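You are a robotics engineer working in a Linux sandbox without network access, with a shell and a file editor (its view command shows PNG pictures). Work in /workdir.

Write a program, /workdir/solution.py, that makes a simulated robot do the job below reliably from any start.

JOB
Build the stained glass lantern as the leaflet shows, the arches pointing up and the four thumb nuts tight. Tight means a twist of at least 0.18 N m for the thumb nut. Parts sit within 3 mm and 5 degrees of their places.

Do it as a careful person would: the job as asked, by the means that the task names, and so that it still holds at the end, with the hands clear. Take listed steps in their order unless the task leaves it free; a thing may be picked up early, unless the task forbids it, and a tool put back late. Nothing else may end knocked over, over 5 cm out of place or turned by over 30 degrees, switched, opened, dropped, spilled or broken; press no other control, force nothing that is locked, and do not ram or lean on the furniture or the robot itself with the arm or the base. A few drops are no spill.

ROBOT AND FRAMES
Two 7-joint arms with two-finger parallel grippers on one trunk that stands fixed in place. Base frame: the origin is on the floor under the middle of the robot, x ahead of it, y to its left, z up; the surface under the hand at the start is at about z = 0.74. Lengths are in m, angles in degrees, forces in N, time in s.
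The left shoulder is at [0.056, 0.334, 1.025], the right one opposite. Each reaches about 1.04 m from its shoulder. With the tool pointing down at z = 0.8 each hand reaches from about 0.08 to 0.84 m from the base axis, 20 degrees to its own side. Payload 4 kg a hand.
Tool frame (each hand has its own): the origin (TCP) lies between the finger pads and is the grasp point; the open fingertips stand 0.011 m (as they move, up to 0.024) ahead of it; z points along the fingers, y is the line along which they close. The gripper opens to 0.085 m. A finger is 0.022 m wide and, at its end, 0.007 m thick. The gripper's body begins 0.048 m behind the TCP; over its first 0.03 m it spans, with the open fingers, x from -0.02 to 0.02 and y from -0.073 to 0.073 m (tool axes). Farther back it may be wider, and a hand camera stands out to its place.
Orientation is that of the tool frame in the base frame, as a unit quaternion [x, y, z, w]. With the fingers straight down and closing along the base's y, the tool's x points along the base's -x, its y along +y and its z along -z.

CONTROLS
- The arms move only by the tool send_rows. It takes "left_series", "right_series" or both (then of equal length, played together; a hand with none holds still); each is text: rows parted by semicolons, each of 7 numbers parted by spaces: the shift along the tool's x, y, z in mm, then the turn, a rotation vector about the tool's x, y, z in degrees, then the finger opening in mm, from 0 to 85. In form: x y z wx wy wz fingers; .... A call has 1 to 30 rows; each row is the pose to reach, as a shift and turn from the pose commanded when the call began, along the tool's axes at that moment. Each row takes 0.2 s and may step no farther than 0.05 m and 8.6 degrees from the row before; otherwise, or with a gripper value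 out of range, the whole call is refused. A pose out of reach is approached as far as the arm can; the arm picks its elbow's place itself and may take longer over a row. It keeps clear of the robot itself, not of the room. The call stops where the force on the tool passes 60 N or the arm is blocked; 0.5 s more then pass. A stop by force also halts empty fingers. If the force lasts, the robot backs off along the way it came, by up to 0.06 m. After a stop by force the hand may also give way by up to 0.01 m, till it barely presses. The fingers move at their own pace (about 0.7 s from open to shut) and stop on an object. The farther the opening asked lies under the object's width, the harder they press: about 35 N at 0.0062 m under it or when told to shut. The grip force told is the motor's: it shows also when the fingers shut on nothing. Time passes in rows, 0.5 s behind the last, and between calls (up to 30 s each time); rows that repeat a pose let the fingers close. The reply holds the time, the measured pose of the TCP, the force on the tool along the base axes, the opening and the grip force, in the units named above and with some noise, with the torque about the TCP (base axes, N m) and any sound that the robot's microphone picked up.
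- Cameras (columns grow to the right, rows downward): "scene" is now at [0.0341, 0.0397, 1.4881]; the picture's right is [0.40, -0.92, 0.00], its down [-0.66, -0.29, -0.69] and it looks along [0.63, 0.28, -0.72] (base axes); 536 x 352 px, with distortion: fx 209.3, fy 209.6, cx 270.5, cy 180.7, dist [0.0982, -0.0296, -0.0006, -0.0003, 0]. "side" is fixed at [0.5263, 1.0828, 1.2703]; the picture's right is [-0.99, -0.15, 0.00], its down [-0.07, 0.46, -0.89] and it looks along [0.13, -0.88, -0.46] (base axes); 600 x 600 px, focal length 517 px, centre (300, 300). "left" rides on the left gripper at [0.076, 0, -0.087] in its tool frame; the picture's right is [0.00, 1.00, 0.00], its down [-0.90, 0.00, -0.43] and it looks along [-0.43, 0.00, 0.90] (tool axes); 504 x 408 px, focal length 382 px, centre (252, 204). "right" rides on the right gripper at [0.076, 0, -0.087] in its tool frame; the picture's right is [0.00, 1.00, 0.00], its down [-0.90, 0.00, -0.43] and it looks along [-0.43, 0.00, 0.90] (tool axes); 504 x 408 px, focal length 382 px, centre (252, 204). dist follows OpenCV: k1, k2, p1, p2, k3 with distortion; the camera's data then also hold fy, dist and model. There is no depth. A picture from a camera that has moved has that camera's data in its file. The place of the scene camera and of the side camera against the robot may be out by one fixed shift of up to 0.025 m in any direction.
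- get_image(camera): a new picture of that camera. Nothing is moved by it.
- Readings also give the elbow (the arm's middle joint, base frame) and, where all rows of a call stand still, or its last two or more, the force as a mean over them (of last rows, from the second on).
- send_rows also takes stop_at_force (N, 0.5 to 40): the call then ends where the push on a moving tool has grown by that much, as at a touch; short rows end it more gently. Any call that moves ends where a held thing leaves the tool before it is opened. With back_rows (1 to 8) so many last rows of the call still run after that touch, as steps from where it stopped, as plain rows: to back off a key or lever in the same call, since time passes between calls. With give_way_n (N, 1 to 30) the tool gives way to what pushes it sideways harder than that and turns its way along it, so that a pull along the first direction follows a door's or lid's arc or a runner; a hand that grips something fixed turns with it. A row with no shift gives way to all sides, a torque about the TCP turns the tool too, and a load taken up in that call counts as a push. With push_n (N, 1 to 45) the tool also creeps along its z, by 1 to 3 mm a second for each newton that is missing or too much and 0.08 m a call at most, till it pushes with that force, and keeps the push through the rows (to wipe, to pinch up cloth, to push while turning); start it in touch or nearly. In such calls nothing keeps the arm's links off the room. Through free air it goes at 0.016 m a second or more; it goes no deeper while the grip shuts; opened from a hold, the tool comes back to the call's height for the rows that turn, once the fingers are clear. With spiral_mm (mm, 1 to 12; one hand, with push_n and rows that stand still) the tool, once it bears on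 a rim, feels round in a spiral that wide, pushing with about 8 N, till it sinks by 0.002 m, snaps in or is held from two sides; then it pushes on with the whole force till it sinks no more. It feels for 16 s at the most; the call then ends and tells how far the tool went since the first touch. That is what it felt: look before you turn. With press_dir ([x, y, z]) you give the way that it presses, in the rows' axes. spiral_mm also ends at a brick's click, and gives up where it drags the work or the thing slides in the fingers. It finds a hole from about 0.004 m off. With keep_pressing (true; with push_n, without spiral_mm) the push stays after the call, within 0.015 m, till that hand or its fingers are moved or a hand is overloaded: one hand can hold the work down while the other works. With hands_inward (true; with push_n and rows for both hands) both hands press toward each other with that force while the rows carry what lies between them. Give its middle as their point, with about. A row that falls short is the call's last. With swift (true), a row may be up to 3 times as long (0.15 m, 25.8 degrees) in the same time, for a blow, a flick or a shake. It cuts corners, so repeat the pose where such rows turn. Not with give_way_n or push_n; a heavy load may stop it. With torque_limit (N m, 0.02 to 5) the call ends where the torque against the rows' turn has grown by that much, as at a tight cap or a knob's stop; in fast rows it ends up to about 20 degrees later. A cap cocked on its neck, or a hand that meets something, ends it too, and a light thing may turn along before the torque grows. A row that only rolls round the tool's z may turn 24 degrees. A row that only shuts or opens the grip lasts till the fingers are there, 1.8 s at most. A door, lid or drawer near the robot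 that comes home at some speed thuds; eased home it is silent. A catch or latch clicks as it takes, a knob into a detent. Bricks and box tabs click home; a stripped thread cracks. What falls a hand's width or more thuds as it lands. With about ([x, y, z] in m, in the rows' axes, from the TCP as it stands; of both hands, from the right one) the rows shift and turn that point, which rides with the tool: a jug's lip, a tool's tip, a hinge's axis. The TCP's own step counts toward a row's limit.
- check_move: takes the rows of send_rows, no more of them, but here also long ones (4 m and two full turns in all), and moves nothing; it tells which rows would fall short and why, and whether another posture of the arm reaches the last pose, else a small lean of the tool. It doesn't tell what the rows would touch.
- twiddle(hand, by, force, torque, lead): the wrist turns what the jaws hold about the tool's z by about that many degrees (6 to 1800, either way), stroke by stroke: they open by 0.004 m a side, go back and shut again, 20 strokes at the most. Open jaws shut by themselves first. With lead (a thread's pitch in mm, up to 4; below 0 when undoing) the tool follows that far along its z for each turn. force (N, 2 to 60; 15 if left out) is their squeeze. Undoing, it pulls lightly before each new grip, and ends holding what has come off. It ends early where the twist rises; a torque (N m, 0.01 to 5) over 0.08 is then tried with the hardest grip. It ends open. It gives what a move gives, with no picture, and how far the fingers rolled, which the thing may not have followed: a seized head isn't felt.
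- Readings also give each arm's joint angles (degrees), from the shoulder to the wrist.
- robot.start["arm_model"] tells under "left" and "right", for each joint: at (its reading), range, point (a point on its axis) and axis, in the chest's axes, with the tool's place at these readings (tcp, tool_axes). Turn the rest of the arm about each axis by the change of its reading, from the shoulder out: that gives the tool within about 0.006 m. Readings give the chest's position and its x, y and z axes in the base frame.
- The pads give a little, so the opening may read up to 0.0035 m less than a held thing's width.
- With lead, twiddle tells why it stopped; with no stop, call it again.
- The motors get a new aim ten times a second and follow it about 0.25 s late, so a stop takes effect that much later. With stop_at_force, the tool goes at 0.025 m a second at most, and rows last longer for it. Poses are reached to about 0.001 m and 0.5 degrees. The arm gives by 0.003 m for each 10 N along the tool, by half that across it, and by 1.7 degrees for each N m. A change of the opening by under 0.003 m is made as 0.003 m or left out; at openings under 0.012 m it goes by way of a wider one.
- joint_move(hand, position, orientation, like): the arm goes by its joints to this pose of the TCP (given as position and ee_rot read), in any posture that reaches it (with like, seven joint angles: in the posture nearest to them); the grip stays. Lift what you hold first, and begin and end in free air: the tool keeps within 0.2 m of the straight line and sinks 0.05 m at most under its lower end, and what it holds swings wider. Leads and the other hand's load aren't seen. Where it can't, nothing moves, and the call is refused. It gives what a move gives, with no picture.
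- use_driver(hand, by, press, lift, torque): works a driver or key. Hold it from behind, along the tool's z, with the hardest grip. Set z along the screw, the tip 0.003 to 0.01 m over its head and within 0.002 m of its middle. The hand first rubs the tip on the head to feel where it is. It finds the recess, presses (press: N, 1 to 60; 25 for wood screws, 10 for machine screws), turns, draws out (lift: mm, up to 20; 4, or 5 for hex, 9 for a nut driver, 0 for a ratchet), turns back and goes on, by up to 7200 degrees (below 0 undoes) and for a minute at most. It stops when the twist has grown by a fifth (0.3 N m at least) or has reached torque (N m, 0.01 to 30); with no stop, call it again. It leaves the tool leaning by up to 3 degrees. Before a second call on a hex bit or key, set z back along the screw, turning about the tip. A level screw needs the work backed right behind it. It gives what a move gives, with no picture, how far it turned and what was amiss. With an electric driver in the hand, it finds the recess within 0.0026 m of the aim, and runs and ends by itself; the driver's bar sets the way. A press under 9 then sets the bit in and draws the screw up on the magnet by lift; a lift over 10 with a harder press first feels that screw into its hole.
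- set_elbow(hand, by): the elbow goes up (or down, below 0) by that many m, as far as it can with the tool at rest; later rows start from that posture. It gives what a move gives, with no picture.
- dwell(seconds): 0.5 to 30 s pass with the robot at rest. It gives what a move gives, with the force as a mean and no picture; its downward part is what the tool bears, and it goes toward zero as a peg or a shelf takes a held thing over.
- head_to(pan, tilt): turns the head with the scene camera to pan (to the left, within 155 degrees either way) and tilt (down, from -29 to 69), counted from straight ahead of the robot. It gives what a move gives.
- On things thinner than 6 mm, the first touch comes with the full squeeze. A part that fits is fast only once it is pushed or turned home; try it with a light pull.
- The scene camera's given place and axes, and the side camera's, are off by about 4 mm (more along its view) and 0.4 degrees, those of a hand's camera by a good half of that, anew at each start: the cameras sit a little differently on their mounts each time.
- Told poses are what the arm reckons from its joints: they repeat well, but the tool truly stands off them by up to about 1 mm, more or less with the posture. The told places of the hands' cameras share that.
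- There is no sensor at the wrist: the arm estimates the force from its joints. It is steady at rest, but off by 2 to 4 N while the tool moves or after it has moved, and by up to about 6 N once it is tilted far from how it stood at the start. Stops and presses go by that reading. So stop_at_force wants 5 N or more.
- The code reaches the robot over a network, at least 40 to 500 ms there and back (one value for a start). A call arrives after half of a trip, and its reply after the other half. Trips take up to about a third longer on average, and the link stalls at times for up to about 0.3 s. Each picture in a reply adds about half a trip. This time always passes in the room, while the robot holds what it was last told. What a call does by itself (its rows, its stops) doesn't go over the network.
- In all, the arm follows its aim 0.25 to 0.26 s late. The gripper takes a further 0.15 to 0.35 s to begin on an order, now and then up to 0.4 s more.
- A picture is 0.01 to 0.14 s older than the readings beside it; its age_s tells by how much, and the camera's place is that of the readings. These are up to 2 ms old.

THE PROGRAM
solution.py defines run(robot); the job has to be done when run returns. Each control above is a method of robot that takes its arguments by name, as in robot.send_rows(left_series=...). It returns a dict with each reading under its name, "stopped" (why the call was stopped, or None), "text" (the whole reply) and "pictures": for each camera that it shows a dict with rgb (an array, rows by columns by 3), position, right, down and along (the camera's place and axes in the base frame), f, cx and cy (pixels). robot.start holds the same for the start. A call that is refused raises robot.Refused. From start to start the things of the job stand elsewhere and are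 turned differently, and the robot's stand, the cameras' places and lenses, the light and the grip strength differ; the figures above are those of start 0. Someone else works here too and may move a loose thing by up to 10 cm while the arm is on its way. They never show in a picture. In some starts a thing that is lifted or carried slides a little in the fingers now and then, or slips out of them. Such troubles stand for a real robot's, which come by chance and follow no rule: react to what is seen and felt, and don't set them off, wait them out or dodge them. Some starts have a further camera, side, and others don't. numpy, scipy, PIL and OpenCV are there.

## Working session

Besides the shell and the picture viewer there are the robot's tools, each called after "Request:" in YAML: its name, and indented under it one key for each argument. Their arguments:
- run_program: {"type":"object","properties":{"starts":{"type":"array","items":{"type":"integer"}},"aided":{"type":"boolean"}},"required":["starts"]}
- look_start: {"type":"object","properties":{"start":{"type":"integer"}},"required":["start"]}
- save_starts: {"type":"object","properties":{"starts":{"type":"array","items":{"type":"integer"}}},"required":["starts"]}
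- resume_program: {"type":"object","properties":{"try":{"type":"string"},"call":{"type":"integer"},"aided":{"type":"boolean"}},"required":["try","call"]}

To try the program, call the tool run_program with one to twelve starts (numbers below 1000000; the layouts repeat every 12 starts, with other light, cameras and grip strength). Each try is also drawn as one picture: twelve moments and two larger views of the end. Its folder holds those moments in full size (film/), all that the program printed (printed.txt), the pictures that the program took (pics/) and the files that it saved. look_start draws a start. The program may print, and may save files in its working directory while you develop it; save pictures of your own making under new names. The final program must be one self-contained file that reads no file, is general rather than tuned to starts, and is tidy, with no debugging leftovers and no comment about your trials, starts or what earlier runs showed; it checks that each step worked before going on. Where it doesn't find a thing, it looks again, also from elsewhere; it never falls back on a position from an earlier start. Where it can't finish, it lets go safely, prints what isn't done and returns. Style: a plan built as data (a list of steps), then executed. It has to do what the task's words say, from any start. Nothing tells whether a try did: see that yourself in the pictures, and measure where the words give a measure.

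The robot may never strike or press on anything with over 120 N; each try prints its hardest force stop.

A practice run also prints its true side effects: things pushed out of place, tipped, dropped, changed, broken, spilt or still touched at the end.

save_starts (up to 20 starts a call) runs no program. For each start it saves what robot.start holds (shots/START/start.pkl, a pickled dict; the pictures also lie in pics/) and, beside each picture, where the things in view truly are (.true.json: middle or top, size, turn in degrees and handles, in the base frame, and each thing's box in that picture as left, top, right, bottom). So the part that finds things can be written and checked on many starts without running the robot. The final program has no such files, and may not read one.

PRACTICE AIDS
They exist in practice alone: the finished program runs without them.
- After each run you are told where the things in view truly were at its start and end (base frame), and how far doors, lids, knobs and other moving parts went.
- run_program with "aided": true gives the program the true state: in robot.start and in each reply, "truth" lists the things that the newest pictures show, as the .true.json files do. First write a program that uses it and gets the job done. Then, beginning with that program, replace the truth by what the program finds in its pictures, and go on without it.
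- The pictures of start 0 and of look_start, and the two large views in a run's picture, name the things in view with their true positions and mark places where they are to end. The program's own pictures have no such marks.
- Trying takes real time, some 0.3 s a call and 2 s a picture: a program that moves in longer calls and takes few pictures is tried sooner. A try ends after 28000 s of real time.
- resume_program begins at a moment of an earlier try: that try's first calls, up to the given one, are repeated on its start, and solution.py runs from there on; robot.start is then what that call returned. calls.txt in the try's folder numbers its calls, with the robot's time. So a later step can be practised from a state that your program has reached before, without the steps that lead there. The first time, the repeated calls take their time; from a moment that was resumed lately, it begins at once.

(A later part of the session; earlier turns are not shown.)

```bash
cd /workdir; grep -n -A200 "mount crown" runs/012_start10/log.txt | grep -v "fit v.* base" | cut -c1-900 | head -90
```

```text
215:* mount crown plate | call 279
216-   fit v95 crown plate 0.97 n 476 d [-0.7   0.55  0.56  0.    0.   -0.11] at [546.23 414.38 740.56   0.     0.    24.39]
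217-   fit v96 crown plate 0.87 n 450 d [ 0.12 -0.07  0.53  0.    0.    0.04] at [546.35 414.31 740.53   0.     0.    24.43]
218-   take ('left', 'tilt 0 roll -15 spare 237 gap 56.5', array([-0.8, -0.9,  1.9]), array([-16.7,  46.2, -11.1,  95.9,  12.6,  39.3,   4.7]))
219-   fit v97 crown plate 0.76 n 417 d [ 0.91  0.2  -0.68  0.04 -0.12 -0.16] at [547.09  76.2  897.9   -0.18  -0.06   2.52]
223-   align (array([ 0.24,  0.04,  0.03,  0.26, -0.05, -0.16]), 'spare 150', array([-0.4, -0.2, -2.4]))
224-   lower ('12.0 left -0.20', 'F', array([ 0.4, -1.8, -0.6]), False)
225-   lower ('4.3 left 1.73', 'F', array([ 0.6, -0.5,  0.9]), False)
227-   fit v101 crown plate 0.89 n 450 d [ 0.3  -0.09  0.21  0.3   0.26 -0.02] at [547.67  76.42 863.45   0.3    0.26   2.65]
228-   inspect ('crown plate', array([ 0.3 , -0.1 ,  0.21,  0.31,  0.25, -0.02]))
229-* mount thumb nut | call 302
230-   fit v102 thumb nut 0.96 n 90 d [-0.34 -1.27 -0.56  0.   -0.    0.  ] at [694.34  28.47 739.44   0.    -0.     0.  ]
231-   fit v103 thumb nut 0.84 n 98 d [ 0.02 -0.24 -0.99 -0.   -0.    0.  ] at [694.35  28.23 739.01  -0.    -0.     0.  ]
232-   take ('left', 'tilt 0 roll -4 spare 29 gap 25.6', array([ 0. , -1.4,  4. ]), array([ 21.5,  72.4, -16.3,  33.7,  16.2,  75.1,  -0.8]))
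233-   fit v104 thumb nut 0.80 n 100 d [-0.15  0.15  1.06 -0.02  0.06  0.  ] at [594.79  33.18 896.04  -0.09  -0.34 -72.23]
240-   align (array([-0.23, -0.47, -0.34,  0.27, -0.2 ,  0.15]), 'spare 91', array([-0.1, -1.2,  1.6]))
241-   lower ('12.0 left 6.10', 'F', array([ 0. , -0.8,  4. ]), True)
242-   >> twiddle None | time: 647.8 / left_position: [0.5951, 0.0312, 0.8965] / left_ee_rot: [0.283, 0.959, 0.0, 0.006] / left_force: [0.4, -0.4, 0.6] / left_mean force: [0.37, -0.46, 0.74] / left_wrist_torque: [-0.2, 0.02, -0.04] / left_finger_gap: 0.0384 / left_gripper_force: 0.1 / left_joint angles: [11.7, 54.5, -43.1, 60.0, 35.2, 76.5, 163.7] / left_elbow: [0.3939, 0.268, 1.2731] / right_position: [0.399, -0.5191, 1.099] / right_ee_rot: [1.0, 0.0, 0.001, 0.001] / right_force: [-1.4, 0.8, -0.9] / right_mean force: [-1.23, 0.86, -0.76] / right_wrist_torque: [-0.19, -0.37, -0.1] / right_finger_gap: 0.0853 / right_gripper_force: 0.1 / right_joint angles: [2.0, 11.2, 39.3, 86.3, -7.1, 84.9, 37.4] / right_elbow: [0.1462, -0.334, 1.4369] / chest position: [-0.0001, -0.0001, 1.0247] / chest axes: [[1.0, 0.0, 0.0], [0.0, 1.0, 0.0], [0.0, 0.0, 1.0]] / head pan, tilt: [13.9, 57.7] / fingers ro
243-   >> twiddle None | time: 707.3 / left_position: [0.5957, 0.0314, 0.8955] / left_ee_rot: [0.288, 0.958, -0.007, 0.008] / left_force: [-0.2, -1.0, 1.0] / left_mean force: [-0.15, -1.03, 0.92] / left_wrist_torque: [0.04, -0.06, 0.02] / left_finger_gap: 0.0384 / left_gripper_force: 0.0 / left_joint angles: [11.1, 54.5, -43.3, 60.5, 34.8, 75.6, 164.7] / left_elbow: [0.3949, 0.2719, 1.2731] / right_position: [0.399, -0.5191, 1.099] / right_ee_rot: [1.0, 0.0, 0.001, 0.001] / right_force: [-0.3, 1.3, -0.9] / right_mean force: [-0.19, 1.36, -1.05] / right_wrist_torque: [-0.33, -0.15, -0.09] / right_finger_gap: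 0.0853 / right_gripper_force: 0.1 / right_joint angles: [2.0, 11.2, 39.2, 86.3, -7.1, 84.9, 37.4] / right_elbow: [0.1462, -0.334, 1.4369] / chest position: [-0.0001, -0.0001, 1.0247] / chest axes: [[1.0, 0.0, 0.0], [0.0, 1.0, 0.0], [0.0, 0.0, 1.0]] / head pan, tilt: [13.9, 57.7] / fin
244-   >> twiddle the twist at the wrist rose to the torque asked for | time: 772.9 / left_position: [0.5958, 0.0306, 0.8942] / left_ee_rot: [0.847, -0.532, 0.01, 0.0] / left_force: [0.4, -0.1, 1.8] / left_mean force: [0.43, -0.34, 1.75] / left_wrist_torque: [-0.01, 0.02, -0.16] / left_finger_gap: 0.0384 / left_gripper_force: 0.0 / left_joint angles: [24.2, 48.3, -10.7, 61.5, 8.4, 69.8, 30.2] / left_elbow: [0.348, 0.207, 1.3059] / right_position: [0.399, -0.5191, 1.099] / right_ee_rot: [1.0, 0.0, 0.001, 0.001] / right_force: [0.5, 1.5, -0.7] / right_mean force: [0.53, 1.54, -0.62] / right_wrist_torque: [-0.38, -0.12, -0.06] / right_finger_gap: 0.0853 / right_gripper_force: 0.0 / right_joint angles: [1.9, 11.2, 39.2, 86.3, -7.1, 84.9, 37.3] / right_elbow: [0.1462, -0.334, 1.4369] / chest position: [-0.0001, -0.0001, 1.0247] / chest axes: [[1.0, 0.0, 0.0], [0.0, 1.0, 0.0], [0.0, 0.0, 1.0]]
246-   fit v111 thumb nut 0.95 n 74 d [-0.25  0.27 -0.53 -0.03 -0.02  0.  ] at [595.18  32.87 865.47  -0.03  -0.02 -72.44]
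247-   inspect ('thumb nut', array([-0.33, -0.15, -0.53,  0.01, -0.03,  0.  ]))
248-* mount thumb nut | call 334
249-* carry_to thumb nut    | call 334
250-   fit v112 thumb nut 0.90 n 90 d [ 0.19  2.99 -0.62  0.   -0.    0.  ] at [ 580.1  -292.26  739.38    0.     -0.      0.  ]
251-   fit v113 thumb nut 0.83 n 100 d [-0.4   0.07 -0.83 -0.   -0.    0.  ] at [ 579.7  -292.2   739.17   -0.     -0.      0.  ]
252-   take ('right', 'tilt 0 roll -5 spare 212 gap 25.6', array([-1.1,  1.6,  0.4]), array([ 18.4,  49.1,  23.8,  91.3, -25.4,  45. ,  16.2]))
253-   fit v114 thumb nut 0.78 n 101 d [0.24 0.18 0.41 0.   0.01 0.  ] at [ 427.52 -203.65  761.46    0.38    0.14   14.89]
254-   lower ('9.0 left 1.80', 'F', array([-1.6,  2.3,  3.4]), False)
255-   fit v115 thumb nut 0.93 n 89 d [-0.16  2.59 -0.53 -0.   -0.    0.  ] at [ 427.6  -201.43  739.47   -0.     -0.     14.82]
256-   fit v116 thumb nut 0.78 n 98 d [-0.09 -0.23 -0.81 -0.   -0.    0.  ] at [ 427.51 -201.66  739.19   -0.     -0.     14.82]
257-   take ('left', 'tilt 0 roll -5 spare 82 gap 25.6', array([ 0.5, -1.6,  2.6]), array([ 49. ,  63. , -16. ,  56. ,  15.9,  63. ,  -3.5]))
258-   fit v117 thumb nut 0.83 n 100 d [ 0.28  0.22  0.7  -0.01  0.3   0.  ] at [591.27 124.46 895.98  -0.2   -0.27   2.57]
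265-   align (array([ 0.13, -0.18, -0.09,  0.26, -0.17, -0.08]), 'spare 130', array([ 0.6, -0.7,  2.7]))
266-   lower ('12.0 left 6.80', 'F', array([ 0. , -1.9,  3. ]), True)
267-   >> twiddle None | time: 912.5 / left_position: [0.5915, 0.1236, 0.8962] / left_ee_rot: [0.281, 0.96, 0.004, 0.003] / left_force: [-0.9, -0.8, 1.6] / left_mean force: [-0.66, -0.97, 1.67] / left_wrist_torque: [-0.11, -0.15, 0.05] / left_finger_gap: 0.0384 / left_gripper_force: 0.1 / left_joint angles: [-1.4, 51.3, -48.7, 71.2, 38.3, 73.3, 165.9] / left_elbow: [0.3851, 0.345, 1.2921] / right_position: [0.3995, -0.5188, 1.0991] / right_ee_rot: [1.0, 0.0, -0.001, 0.0] / right_force: [-0.8, 1.6, -2.0] / right_mean force: [-0.61, 1.51, -2.06] / right_wrist_torque: [-0.16, -0.18, 0.15] / right_finger_gap: 0.0853 / right_gripper_force: 0.0 / right_joint angles: [6.1, 12.0, 44.8, 86.2, -8.3, 85.3, 38.8] / right_elbow: [0.1519, -0.327, 1.435] / chest position: [-0.0001, -0.0001, 1.0247] / chest axes: [[1.0, 0.0, 0.0], [0.0, 1.0, 0.0], [0.0, 0.0, 1.0]] / head pan, tilt: [13.9, 57.7] / finger
268-   >> twiddle None | time: 972.8 / left_position: [0.591, 0.1234, 0.8955] / left_ee_rot: [0.281, 0.96, -0.004, 0.0] / left_force: [-0.7, -1.8, 2.4] / left_mean force: [-0.75, -1.75, 2.24] / left_wrist_torque: [0.11, -0.15, 0.0] / left_finger_gap: 0.0384 / left_gripper_force: 0.1 / left_joint angles: [-1.6, 51.3, -48.3, 70.9, 37.1, 73.2, 166.9] / left_elbow: [0.3851, 0.346, 1.2909] / right_position: [0.3995, -0.5187, 1.0991] / right_ee_rot: [1.0, 0.0, -0.001, 0.0] / right_force: [0.9, 1.9, -2.1] / right_mean force: [1.02, 1.95, -2.01] / right_wrist_torque: [-0.28, -0.06, 0.06] / right_finger_gap: 0.0853 / right_gripper_force: 0.0 / right_joint angles: [6.0, 12.0, 44.7, 86.2, -8.3, 85.3, 38.8] / right_elbow: [0.1519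, -0.3282, 1.435] / chest position: [-0.0001, -0.0001, 1.0247] / chest axes: [[1.0, 0.0, 0.0], [0.0, 1.0, 0.0], [0.0, 0.0, 1.0]] / head pan, tilt: [13.9, 57.7] / fingers rol
269-   >> twiddle the twist at the wrist rose to the torque asked for | time: 1038.3 / left_position: [0.591, 0.1232, 0.8945] / left_ee_rot: [0.982, -0.191, 0.001, 0.004] / left_force: [-1.0, -0.4, 1.0] / left_mean force: [-0.99, -0.02, 0.88] / left_wrist_torque: [-0.19, -0.21, -0.07] / left_finger_gap: 0.0384 / left_gripper_force: 0.1 / left_joint angles: [19.6, 42.5, -2.6, 72.3, 1.5, 65.1, -0.1] / left_elbow: [0.329, 0.2398, 1.335] / right_position: [0.3995, -0.5187, 1.0991] / right_ee_rot: [1.0, 0.0, -0.001, 0.0] / right_force: [-0.2, 1.6, -0.2] / right_mean force: [-0.16, 1.71, -0.25] / right_wrist_torque: [-0.29, -0.17, 0.01] / right_finger_gap: 0.0853 / right_gripper_force: 0.1 / right_joint angles: [6.0, 12.0, 44.7, 86.2, -8.3, 85.3, 38.7] / right_elbow: [0.1519, -0.3282, 1.435] / chest position: [-0.0001, -0.0001, 1.0247] / chest axes: [[1.0, 0.0, 0.0], [0.0, 1.0, 0.0], [0.0, 0.0
271-   fit v124 thumb nut 0.89 n 73 d [-0.31  0.14 -0.39 -0.02  0.01  0.  ] at [590.89 124.59 865.68  -0.02   0.01   2.66]
272-   inspect ('thumb nut', array([-0.31,  0.15, -0.39, -0.02,  0.01,  0.  ]))
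273-* mount thumb nut | call 382
274-   fit v125 thumb nut 0.83 n 89 d [-0.62  2.83 -0.31 -0.    0.   -0.  ] at [ 707.91 -244.02  739.69   -0.      0.     -0.  ]
275-   fit v126 thumb nut 0.70 n 97 d [ 0.08 -0.36 -0.06  0.   -0.    0.  ] at [ 707.98 -244.39  739.94    0.     -0.      0.  ]
276-   take ('right', 'tilt 0 roll 7 spare 80 gap 25.2', array([0.1, 2.4, 0.4]), array([ 18.1,  64.1,  27.2,  55.4, -26.8,  65.7,  21.4]))
277-   fit v127 thumb nut 0.88 n 98 d [-0.14  0.05  0.33  0.01  0.25 -0.  ] at [499.36 120.27 897.08   0.55   0.01  32.6 ]
281-   align (array([ 0.  ,  0.01,  0.22, -0.02, -0.17, -0.1 ]), 'spare 73', array([-1.5,  2.6, -0.5]))
282-   lower ('12.0 left 5.50', 'F', array([-2. ,  0. ,  5.7]), False)
283-   >> twiddle None | time: 1141.3 / left_position: [0.4001, 0.5188, 1.0995] / left_ee_rot: [1.0, -0.001, 0.0, 0.001] / left_force: [-0.2, -0.4, 1.4] / left_mean force: [-0.21, -0.48, 1.3] / left_wrist_torque: [-0.05, -0.07, 0.0] / left_finger_gap: 0.0848 / left_gripper_force: 0.1 / left_joint angles: [-19.4, 10.3, 12.2, 85.3, -2.3, 84.7, 31.8] / left_elbow: [0.13, 0.3611, 1.4388] / right_position: [0.4994, 0.1191, 0.8957] / right_ee_rot: [-0.402, 0.916, 0.003, 0.003] / right_force: [-0.9, 2.1, -1.6] / right_mean force: [-0.68, 2.05, -1.67] / right_wrist_torque: [-0.34, -0.33, -0.06] / right_finger_gap: 0.0384 / right_gripper_force: 0.0 / right_joint angles: [58.7, 52.4, 32.6, 56.9, -26.3, 76.5, -163.6] / right_elbow: [0.2399, -0.0469, 1.2791] / chest position: [-0.0001, -0.0001, 1.0247] / chest axes: [[1.0, 0.0, 0.0], [0.0, 1.0, 0.0], [0.0, 0.0, 1.0]] / head pan, tilt: [13.9, 57.7] /
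284-   >> twiddle None | time: 1200.9 / left_position: [0.4001, 0.5188, 1.0995] / left_ee_rot: [1.0, -0.001, 0.0, 0.001] / left_force: [0.5, -0.7, 0.9] / left_mean force: [0.46, -0.65, 1.01] / left_wrist_torque: [0.12, -0.05, -0.03] / left_finger_gap: 0.0848 / left_gripper_force: 0.1 / left_joint angles: [-19.4, 10.3, 12.2, 85.3, -2.3, 84.7, 31.8] / left_elbow: [0.13, 0.3611, 1.4388] / right_position: [0.4993, 0.119, 0.8946] / right_ee_rot: [-0.401, 0.916, -0.003, 0.006] / right_force: [-0.2, 0.4, -1.5] / right_mean force: [-0.35, 0.47, -1.32] / right_wrist_torque: [-0.03, -0.12, -0.08] / right_finger_gap: 0.0384 / right_gripper_force: 0.1 / right_joint angles: [58.4, 52.1, 30.6, 57.0, -24.0, 75.8, -165.1] / right_elbow: [0.241, -0.0489, 1.2809] / chest position: [-0.0001, -0.0001, 1.0247] / chest axes: [[1.0, 0.0, 0.0], [0.0, 1.0, 0.0], [0.0, 0.0, 1.0]] / head pan, tilt: [13.9, 57.7] / 
285-   >> twiddle the twist at the wrist rose to the torque asked for | time: 1263.5 / left_position: [0.4001, 0.5188, 1.0995] / left_ee_rot: [1.0, -0.001, 0.0, 0.001] / left_force: [-0.1, -0.7, -0.1] / left_mean force: [-0.15, -0.74, -0.06] / left_wrist_torque: [0.13, -0.08, -0.04] / left_finger_gap: 0.0848 / left_gripper_force: 0.0 / left_joint angles: [-19.5, 10.3, 12.2, 85.3, -2.3, 84.7, 31.8] / left_elbow: [0.13, 0.3611, 1.4388] / right_position: [0.499, 0.1191, 0.8939] / right_ee_rot: [0.946, 0.323, 0.004, 0.001] / right_force: [-0.9, 3.0, -1.2] / right_mean force: [-1.1, 3.0, -1.22] / right_wrist_torque: [-0.35, -0.24, -0.18] / right_finger_gap: 0.0384 / right_gripper_force: 0.0 / right_joint angles: [42.6, 50.8, -7.4, 55.8, 6.3, 73.3, -11.4] / right_elbow: [0.3041, -0.1139, 1.2911] / chest position: [-0.0001, -0.0001, 1.0247] / chest axes: [[1.0, 0.0, 0.0], [0.0, 1.0, 0.0], [0.0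,
287-   fit v131 thumb nut 0.96 n 71 d [-0.51 -0.22 -0.74  0.05 -0.14  0.  ] at [499.22 118.52 865.77   0.05  -0.14  32.72]
288-   inspect ('thumb nut', array([-0.55,  0.1 , -0.74, -0.03, -0.15,  0.  ]))
289-* mount thumb nut | call 408
290-* carry_to thumb nut    | call 408
291-   fit v132 thumb nut 0.99 n 94 d [-0.18  2.01 -0.58  0.   -0.    0.  ] at [ 882.82 -123.42  739.42    0.     -0.      0.  ]
292-   fit v133 thumb nut 0.94 n 68 d [-0.3   0.06 -0.88  0.    0.   -0.  ] at [ 882.52 -123.37  739.12    0.      0.     -0.  ]
293-   take ('right', 'tilt 30 roll 1 spare 49 gap 25.2', array([-0.9,  0.9, -0.2]), array([12.7, 71. , -3.5, 42.7,  3.9, 36.4, -0.4]))
294-   fit v134 thumb nut 0.88 n 88 d [-0.15  0.07  0.5  -0.01 -0.69 -0.  ] at [675.16 107.67 761.49  -0.38  -0.26  90.16]
295-   lower ('9.0 left 1.20', 'F', array([-4.8,  1.2,  1.3]), False)
296-   fit v135 thumb nut 0.93 n 90 d [-0.37  1.73 -0.68  0.    0.   -0.  ] at [675.41 109.98 739.32   0.     0.    90.11]
297-   fit v136 thumb nut 0.84 n 99 d [-0.19 -0.1  -1.02  0.   -0.    0.  ] at [675.21 109.88 738.98   0.    -0.    90.11]
298-   take ('left', 'tilt 0 roll 20 spare 77 gap 26.0', array([-0.1, -1.3,  2.7]), array([ 20.7,  62.6,   2.6,  54.5,  -2.6,  63. , -18.6]))
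299-   fit v137 thumb nut 0.89 n 100 d [ 0.61  0.2   0.45 -0.02  0.51  0.  ] at [504.44  26.49 896.9    0.    -0.66  62.9 ]
303-   align (array([ 0.21, -0.24,  0.14, -0.23,  0.02,  0.3 ]), 'spare 161', array([ 0.9, -0.5,  1.9]))
304-   lower ('12.0 left 6.10', 'F', array([-1.7, -1.2,  2.6]), True)
305-   >> twiddle None | time: 1397.3 / left_position: [0.504, 0.0265, 0.8964] / left_ee_rot: [0.404, 0.915, 0.007, -0.002] / left_force: [-0.3, -0.1, 1.3] / left_mean force: [-0.45, -0.21, 1.35] / left_wrist_torque: [-0.15, 0.03, -0.06] / left_finger_gap: 0.0384 / left_gripper_force: 0.1 / left_joint angles: [8.2, 49.5, -52.7, 78.2, 40.1, 72.1, 164.0] / left_elbow: [0.3738, 0.292, 1.3021] / right_position: [0.3995, -0.5196, 1.0982] / right_ee_rot: [1.0, 0.0, 0.001, 0.0] / right_force: [-1.3, 1.8, -0.4] / right_mean force: [-1.24, 1.63, -0.56] / right_wrist_torque: [-0.53, -0.21, 0.04] / right_finger_gap: 0.0853 / right_gripper_force: 0.0 / right_joint angles: [-29.9, 10.3, -0.6, 85.3, 0.0, 84.2, 29.3] / right_elbow: [0.1231, -0.3721, 1.4389] / chest position: [-0.0001, -0.0001, 1.0247] / chest axes: [[1.0, 0.0, 0.0], [0.0, 1.0, 0.0], [0.0, 0.0, 1.0]] / head pan, tilt: [13.9, 57.7] / fin
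306-   >> twiddle None | time: 1457.2 / left_position: [0.5038, 0.0265, 0.895] / left_ee_rot: [0.408, 0.913, 0.007, 0.0] / left_force: [-0.8, -0.5, 1.7] / left_mean force: [-0.82, -0.46, 1.79] / left_wrist_torque: [-0.04, -0.21, -0.01] / left_finger_gap: 0.0384 / left_gripper_force: 0.0 / left_joint angles: [8.1, 49.4, -52.7, 78.7, 40.3, 71.6, 164.3] / left_elbow: [0.374, 0.2929, 1.302] / right_position: [0.3995, -0.5195, 1.0982] / right_ee_rot: [1.0, 0.0, 0.001, 0.0] / right_force: [-0.6, 3.1, -0.2] / right_mean force: [-0.68, 3.15, -0.33] / right_wrist_torque: [-0.65, -0.03, 0.08] / right_finger_gap: 0.0853 / right_gripper_force: 0.1 / right_joint angles: [-29.9, 10.3, -0.6, 85.3, 0.0, 84.2, 29.3] / right_elbow: [0.1231, -0.3721, 1.4389] / chest position: [-0.0001, -0.0001, 1.0247] / chest axes: [[1.0, 0.0, 0.0], [0.0, 1.0, 0.0], [0.0, 0.0, 1.0]] / head pan, tilt: [13.9, 57.7] / finger
307-   >> twiddle the twist at the wrist rose to the torque asked for | time: 1511.2 / left_position: [0.504, 0.0269, 0.8934] / left_ee_rot: [-0.14, 0.99, 0.003, 0.005] / left_force: [-1.8, -1.9, 2.6] / left_mean force: [-1.55, -1.73, 2.49] / left_wrist_torque: [0.16, -0.3, 0.06] / left_finger_gap: 0.0384 / left_gripper_force: 0.1 / left_joint angles: [14.3, 44.2, -37.7, 79.4, 28.6, 65.9, 108.1] / left_elbow: [0.3431, 0.265, 1.3291] / right_position: [0.3995, -0.5195, 1.0982] / right_ee_rot: [1.0, 0.0, 0.001, 0.0] / right_force: [-2.9, 2.7, 0.2] / right_mean force: [-2.86, 2.68, 0.16] / right_wrist_torque: [-0.47, -0.43, 0.05] / right_finger_gap: 0.0853 / right_gripper_force: 0.1 / right_joint angles: [-29.9, 10.3, -0.6, 85.3, 0.0, 84.2, 29.3] / right_elbow: [0.1231, -0.3721, 1.4389] / chest position: [-0.0001, -0.0001, 1.0247] / chest axes: [[1.0, 0.0, 0.0], [0.0, 1.0, 0.0], [0.0, 0.0,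 
309-   fit v141 thumb nut 0.93 n 71 d [ 0.13 -0.02 -1.03 -0.01  0.07  0.  ] at [504.28  28.75 865.56  -0.01   0.07  62.43]
310-   inspect ('thumb nut', array([ 0.04, -0.13, -1.03,  0.06,  0.03,  0.  ]))
311-* mount roof | call 449
312-   fit v142 roof 0.90 n 224 d [ 0.96  2.9   0.52  0.   -0.    0.  ] at [821.21  11.9  740.52   0.    -0.     0.  ]
313-   fit v143 roof 0.93 n 206 d [-0.05 -0.02  1.17  0.    0.    0.  ] at [821.16  11.89 741.17   0.     0.     0.  ]
314-   take ('left', 'tilt 30 roll -9 spare 66 gap 17.6', array([-0.5, -0.5,  0.9]), array([18. , 64. , -8. , 50.2,  3.2, 36.5,  8.2]))
315-   >> send_rows stopped in row 5 (left hand): the held thing left the tool; the commanded pose is now the measured one | time: 1536.7 / left_position: [0.8106, 0.0148, 0.9642] / left_ee_rot: [0.933, -0.25, 0.25, 0.068] / left_force: [-1.6, -0.7, 0.7] / left_wrist_torque: [0.06, -0.22, 0.15] / left_finger_gap: 0.0 / left_gripper_force: 36.3 / left_joint angles: [18.5, 56.2, -8.1, 39.2, 2.8, 55.1, 7.7] / left_elbow: [0.3929, 0.224, 1.2601] / right_position: [0.3994, -0.5196, 1.0982] / right_ee_rot: [1.0, 0.0, 0.001, 0.0] / right_force: [-3.2, 2.4, -0.3] / right_wrist_torque: [-0.41, -0.44, 0.0] / right_finger_gap: 0.0853 / right_gripper_force: 0.0 / right_joint angles: [-29.9, 10.3, -0.6, 85.3, 0.0, 84.2, 29.3] / right_elbow: [0.1231, -0.3721, 1.4389] / left joints allow a turn about the tool's z of: [180.0, -200.0] / chest position: [-0.0001, -0.0001, 1.0247] / chest axes: [[1.0, 0.0,
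316-!! TROUBLE in mount : the left arm was stopped: stopped in row 5 (left hand): the held thing left the tool; the commanded pose is now the measured one | call 458
317-Traceback (most recent call last):
318-  File "solution.py", line 1302, in run
319-    try: _run(_Proxy(robot))
320-         ~~~~^^^^^^^^^^^^^^^
321-  File "solution.py", line 1220, in run
322-    builder.mount(step)
323-    ~~~~~~~~~~~~~^^^^^^
324-  File "solution.py", line 1259, in g
325-    try: r=f(s,*a,**k)
326-           ~^^^^^^^^^^
327-  File "solution.py", line 1107, in mount
328-    self.insert(arm, seat, step.drop)
329-    ~~~~~~~~~~~^^^^^^^^^^^^^^^^^^^^^^
330-  File "solution.py", line 1150, in insert
```

View /workdir/runs/012_start10/film.png

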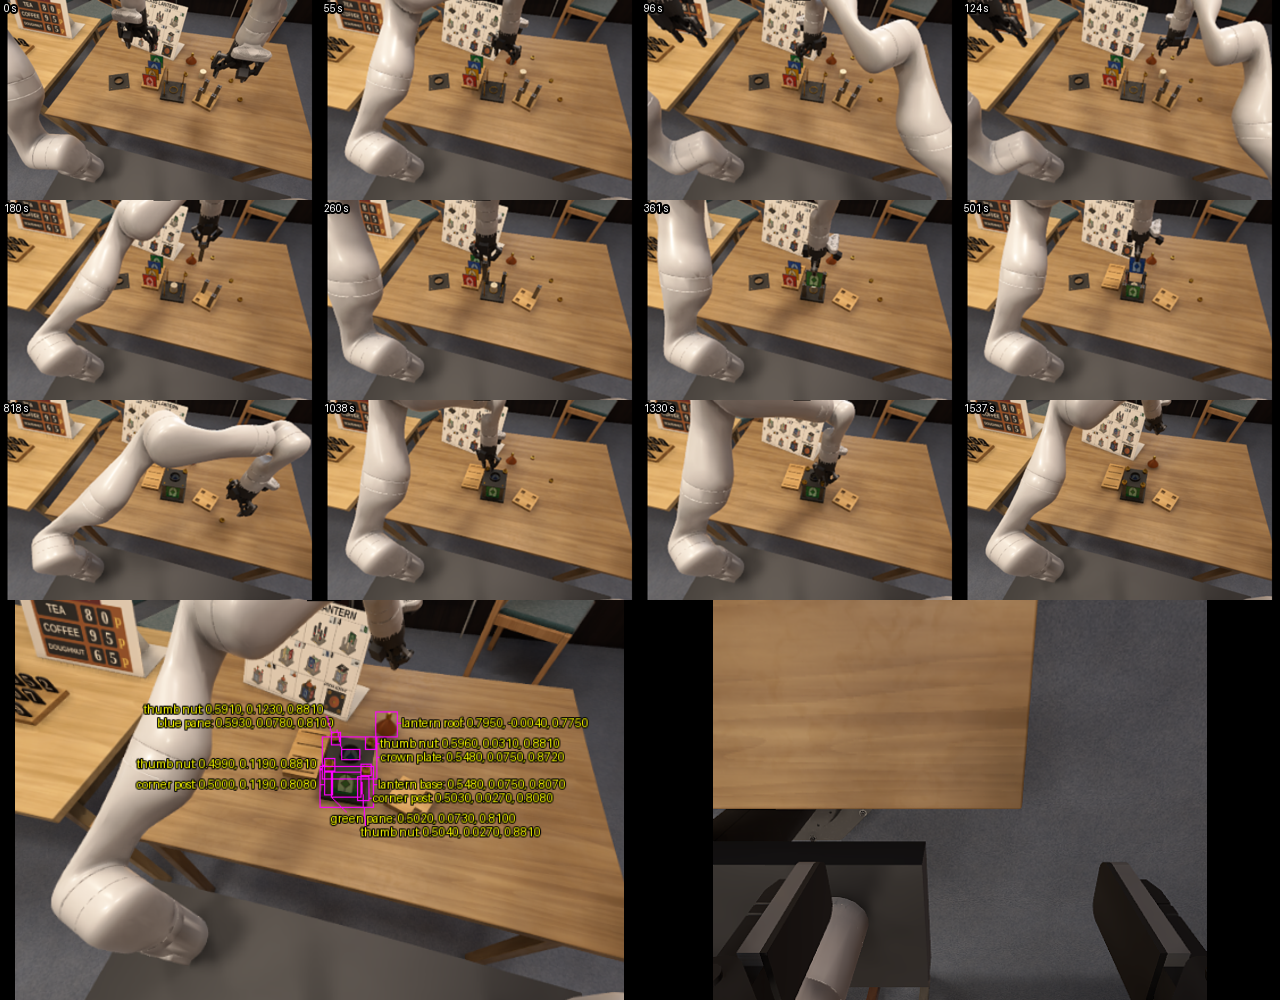

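```bash
cd /workdir; ls -la --time-style=full-iso runs/012_start10 solution.py | head -20; tail -2 runs/012_start10/log.txt; sed -n 1,214p runs/012_start10/log.txt | grep -E "mount|align|lower|inspect|calib|face|fit v.*(pane|candle) .* n 2" | cut -c1-150; grep twiddle runs/012_start10/log.txt | head -3 | sed 's/.*head pan//'; cat runs/012_start10/printed.txt | tail -5
```

```text
-rw-r--r-- 1 agent agent 59758 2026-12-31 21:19:57.421037923 +0000 solution.py

runs/012_start10:
total 40700
drwxr-xr-x  4 agent agent     4096 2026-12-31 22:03:20.145147702 +0000 .
drwxr-xr-x 46 agent agent     4096 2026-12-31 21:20:15.685038693 +0000 ..
-rw-r--r--  1 agent agent     9976 1970-01-01 00:00:00.000000000 +0000 calls.txt
drwxr-xr-x  2 agent agent     4096 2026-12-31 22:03:20.113147700 +0000 film
-rw-r--r--  1 agent agent  1494424 1970-01-01 00:00:00.000000000 +0000 film.png
-rw-r--r--  1 agent agent    44856 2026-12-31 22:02:45.125427879 +0000 log.txt
drwxr-xr-x  2 agent agent    12288 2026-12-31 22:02:36.385586658 +0000 pics
-rw-r--r--  1 agent agent      301 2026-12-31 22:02:45.121146224 +0000 printed.txt
-rw-r--r--  1 agent agent 40032035 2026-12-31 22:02:45.153146226 +0000 shots.pkl
-rw-r--r--  1 agent agent    59758 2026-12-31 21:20:15.692409944 +0000 solution.py

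cpu 42 calls 458 pics 144
   calib [-1.82 -0.16 -3.54 -0.12  0.16  0.14] per view [0.11 0.07 0.19]
   face_front (array([-0.  ,  0.18,  0.01, -0.02], dtype=float32), array([547.4 ,  76.54, 739.76,   0.  ,  -0.  ,  92.66]))
* mount candle | call 40
   calib [-0.65 -1.73  1.76 -0.15 -0.13 -0.08] per view [0.12 0.19 0.13]
   face_front (array([ 0.15, -0.  , -0.  ,  0.03], dtype=float32), array([547.38,  74.85, 740.19,   0.  ,  -0.  ,  92.82]))
   align (array([ 0.34,  0.02, -0.2 , -0.04, -0.13,  0.06]), 'spare 92', array([1. , 1.3, 0. ]))
   lower ('12.0 left 0.50', 'F', array([-1.7,  0.7, -1.3]), False)
   inspect ('candle', array([ 0.82, -0.01,  0.21, -0.12,  0.07,  0.  ]))
* mount post | call 75
   align (array([-0.15, -0.03,  0.34,  0.  , -0.37,  0.23]), 'spare 57', array([-0.5,  0.8,  1.3]))
   lower ('12.0 left -0.20', 'F', array([-0.1, -1.7,  1.6]), False)
   lower ('106.1 left 0.74', 'F', array([-4. , -1.7,  2.9]), False)
   lower ('9.2 left 0.14', 'F', array([-4.1,  0. ,  3.3]), False)
   inspect ('post', array([-0.  ,  0.41, -0.95, -0.1 , -0.03, -0.11]))
* mount post | call 98
   align (array([-0.18,  0.21,  0.04, -0.04, -0.06, -0.02]), 'spare 99', array([-0.5, -1.7,  3. ]))
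   lower ('12.0 left 0.10', 'F', array([0.2, 1.2, 1.7]), False)
   lower ('106.1 left -0.46', 'F', array([-2.6,  0. ,  3.4]), False)
   lower ('8.0 left 0.74', 'F', array([-1.4, -0.6,  4.1]), False)
   inspect ('post', array([ 0.04,  0.32, -1.01, -0.04,  0.05, -0.5 ]))
* mount post | call 120
   align (array([ 0.04,  0.1 , -0.43, -0.36, -0.03, -0.  ]), 'spare 175', array([ 0.4, -0.1,  2.1]))
   lower ('12.0 left 0.00', 'F', array([ 1. , -1.6,  2.5]), False)
   lower ('105.6 left -0.03', 'F', array([0., 0., 3.]), False)
   lower ('8.5 left 0.07', 'F', array([-1.2, -1. ,  2.7]), False)
   inspect ('post', array([ 0.06,  0.26, -1.23, -0.05, -0.16,  0.02]))
* mount post | call 142
   align (array([ 0.11, -0.18, -0.14, -0.28, -0.2 , -0.37]), 'spare 96', array([ 1.7,  0.2, -1.8]))
   lower ('12.0 left -0.20', 'F', array([-0.6,  1.7, -1.5]), False)
   lower ('105.7 left 13.66', 'F', array([-1.8,  0.6,  0.7]), True)
   lower ('22.2 left 22.16', 'F', array([-1.6,  0.3,  0.9]), True)
   inspect ('post', array([ 0.12,  0.34, -0.91, -0.13, -0.03, -0.52]))
* mount green pane | call 167
   fit v60 green pane 0.77 n 201 d [ 0.56 -0.37 -0.05 -0.   -0.24 -0.09] at [705.41 216.33 745.95  -0.    -0.24  89.87]
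   fit v61 green pane 0.84 n 200 d [ 0.29  0.38  0.1   0.32 -0.04  0.34] at [705.89 216.42 746.05   0.32  -0.28  90.25]
   fit v62 green pane 0.87 n 228 d [ 0.45  0.33  0.29 -0.14 -0.   -0.28] at [440.97  69.6  884.15   0.05  -0.39  93.13]
   align (array([-0.25,  0.01, -0.19,  0.06,  0.09, -0.02]), 'spare 160', array([ 0.1, -0.9,  0.8]))
   lower ('12.0 left 0.50', 'F', array([ 0.5, -0.5,  2.7]), False)
   lower ('89.3 left -0.19', 'F', array([ 0.8, -1.7,  1.4]), False)
   lower ('8.3 left 1.41', 'F', array([ 1.4, -0.8,  4.9]), False)
   inspect ('green pane', array([-0.  , -0.01, -0.23,  0.01,  0.  , -0.33]))
* mount yellow pane | call 194
   fit v68 yellow pane 0.92 n 202 d [ 0.51 -0.38 -0.04 -0.09 -0.3  -0.05] at [602.08 216.25 745.96  -0.09  -0.3   89.9 ]
   fit v69 yellow pane 0.94 n 200 d [ 0.19 -0.73 -0.09 -0.33 -0.07  0.21] at [601.75 215.56 745.88  -0.42  -0.37  90.08]
   fit v70 yellow pane 0.81 n 223 d [ 1.46  0.28  1.59 -0.12 -0.48 -0.33] at [ 552.11  -29.33  882.76   -0.07    0.34 -177.11]
   align (array([ 0.04,  0.11,  0.11,  0.15,  0.16, -0.46]), 'spare 105', array([-0.7, -0.8,  2.4]))
   lower ('12.0 left 0.10', 'F', array([0.6, 0.2, 2.5]), False)
   lower ('89.2 left -0.19', 'F', array([ 3.4, -1.2,  3. ]), False)
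   lower ('8.3 left 6.61', 'F', array([ 2.1, -0.9,  2.5]), True)
   inspect ('yellow pane', array([ 0.  ,  0.06, -0.15, -0.05,  0.  , -0.22]))
* mount red pane | call 222
   fit v77 red pane 0.89 n 201 d [-1.18 -0.41 -0.04 -0.1   0.51  0.58] at [548.22 216.51 745.96  -0.1    0.51  90.48]
   fit v78 red pane 0.92 n 200 d [ 1.25 -0.58 -0.07 -0.22 -0.73 -0.34] at [549.52 215.4  745.88  -0.32  -0.22  90.11]
   fit v79 red pane 0.86 n 222 d [-0.49  0.32 -0.17 -0.16 -0.03 -0.29] at [ 541.33  182.1   884.78   -0.13   -0.22 -177.39]
   align (array([ 0.08, -0.23,  0.38, -0.16,  0.08,  0.03]), 'spare 143', array([-0.7, -0.6,  1.7]))
   lower ('12.0 left -0.20', 'F', array([ 0.2, -1. ,  2.6]), False)
   lower ('89.2 left -0.32', 'F', array([-0.7,  0. ,  2.1]), False)
   lower ('8.2 left 1.28', 'F', array([ 0. , -0.9,  5.6]), False)
   inspect ('red pane', array([-0.  , -0.15, -0.24,  0.12, -0.  , -0.11]))
* mount blue pane | call 248
   fit v85 blue pane 0.94 n 201 d [ 0.73 -0.27 -0.02  0.04 -0.41  0.14] at [654.13 216.7  745.98   0.04  -0.41  90.09]
   fit v87 blue pane 0.89 n 227 d [ 0.25  0.35  0.35 -0.15 -0.14 -0.29] at [653.26  81.34 884.34   0.23  -0.4   92.91]
   align (array([-0.5 ,  0.04, -0.15, -0.15, -0.1 , -0.03]), 'spare 88', array([-0.5, -1. ,  1.6]))
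   lower ('12.0 left 0.00', 'F', array([-0.5, -2. ,  1.3]), False)
   lower ('88.9 left -0.35', 'F', array([-0.7, -0.8,  2.3]), False)
   lower ('8.2 left 0.35', 'F', array([-0.4, -0.7,  2.6]), False)
   inspect ('blue pane', array([-0.  , -0.04, -0.15,  0.03,  0.  , -0.01]))
, tilt: [13.9, 57.7] / fingers rolled: 830.0 / strokes: 6
, tilt: [13.9, 57.7] / fingers rolled: 720.0 / strokes: 5
, tilt: [13.9, 57.7] / fingers rolled: 604.0 / strokes: 6 / stopped: the twist at the wrist rose to the torque asked for
    ~~~~~~^^^^^^^^^^^^^
  File "solution.py", line 634, in go
    raise Trouble(f"the {self.name} arm was stopped: {stopped}")
<run_path>.Trouble: the left arm was stopped: stopped in row 5 (left hand): the held thing left the tool; the commanded pose is now the measured one
```

```bash
cd /workdir; for d in runs/009_* runs/008_start1[2-5] runs/010* runs/011* runs/012*; do echo $d $(stat -c %y $d/solution.py | cut -c12-19) $(stat -c %y $d/printed.txt | cut -c12-19) $(stat -c %y $d | cut -c12-19) $(tail -1 $d/calls.txt); done; ls -la --time-style=full-iso runs/012_start10/pics | awk '{print $7,$9}' | grep png | sed -n '1~8p' | cut -c1-8,19-; nproc
```

```text
runs/009_start0 20:52:17 20:52:18 20:52:45 19 21.8 s get_image
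runs/009_start1 20:52:22 20:52:22 20:52:47 19 20.7 s get_image
runs/009_start10 20:51:41 20:51:42 20:52:07 19 17.6 s get_image
runs/009_start11 20:51:42 20:51:42 20:52:06 19 16.8 s get_image
runs/009_start2 20:52:03 20:52:04 20:52:29 19 21.4 s get_image
runs/009_start3 20:52:01 20:52:02 20:52:25 19 18.1 s get_image
runs/009_start4 20:51:42 20:51:42 20:52:07 19 18.6 s get_image
runs/009_start5 20:52:03 20:52:04 20:52:25 19 17.2 s get_image
runs/009_start6 20:52:20 20:52:20 20:52:46 19 22.0 s get_image
runs/009_start7 20:52:01 20:52:01 20:52:25 19 19.0 s get_image
runs/009_start8 20:51:42 20:51:42 20:52:06 19 16.2 s get_image
runs/009_start9 20:52:22 20:52:22 20:52:45 19 17.3 s get_image
runs/008_start12 20:29:07 20:29:23 20:29:29 13 14.5 s get_image
runs/008_start13 20:29:27 20:29:46 20:29:51 13 16.2 s get_image
runs/008_start14 20:29:50 20:30:05 20:30:11 13 14.8 s get_image
runs/008_start15 20:29:07 20:29:23 20:29:28 13 14.7 s get_image
runs/010_start10 21:00:16 21:10:55 21:11:35 320 486.5 s send_rows
runs/011_start10 21:13:15 21:13:15 21:14:19 96 94.7 s get_image
runs/012_start10 21:20:15 22:02:45 22:03:20 458 1536.7 s send_rows
00:00:00 000_left.png
00:00:00 010_left.png
00:00:00 026_left.png
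00:00:00 046_left.png
00:00:00 071_right.png
00:00:00 101_left.png
00:00:00 136_left.png
00:00:00 171_left.png
00:00:00 202_left.png
00:00:00 230_left.png
00:00:00 258_left.png
00:00:00 286_left.png
00:00:00 308_left.png
00:00:00 337_left.png
00:00:00 363_left.png
00:00:00 401_left.png
00:00:00 431_left.png
00:00:00 461_right.png
00:00:00 493_left.png
2
```

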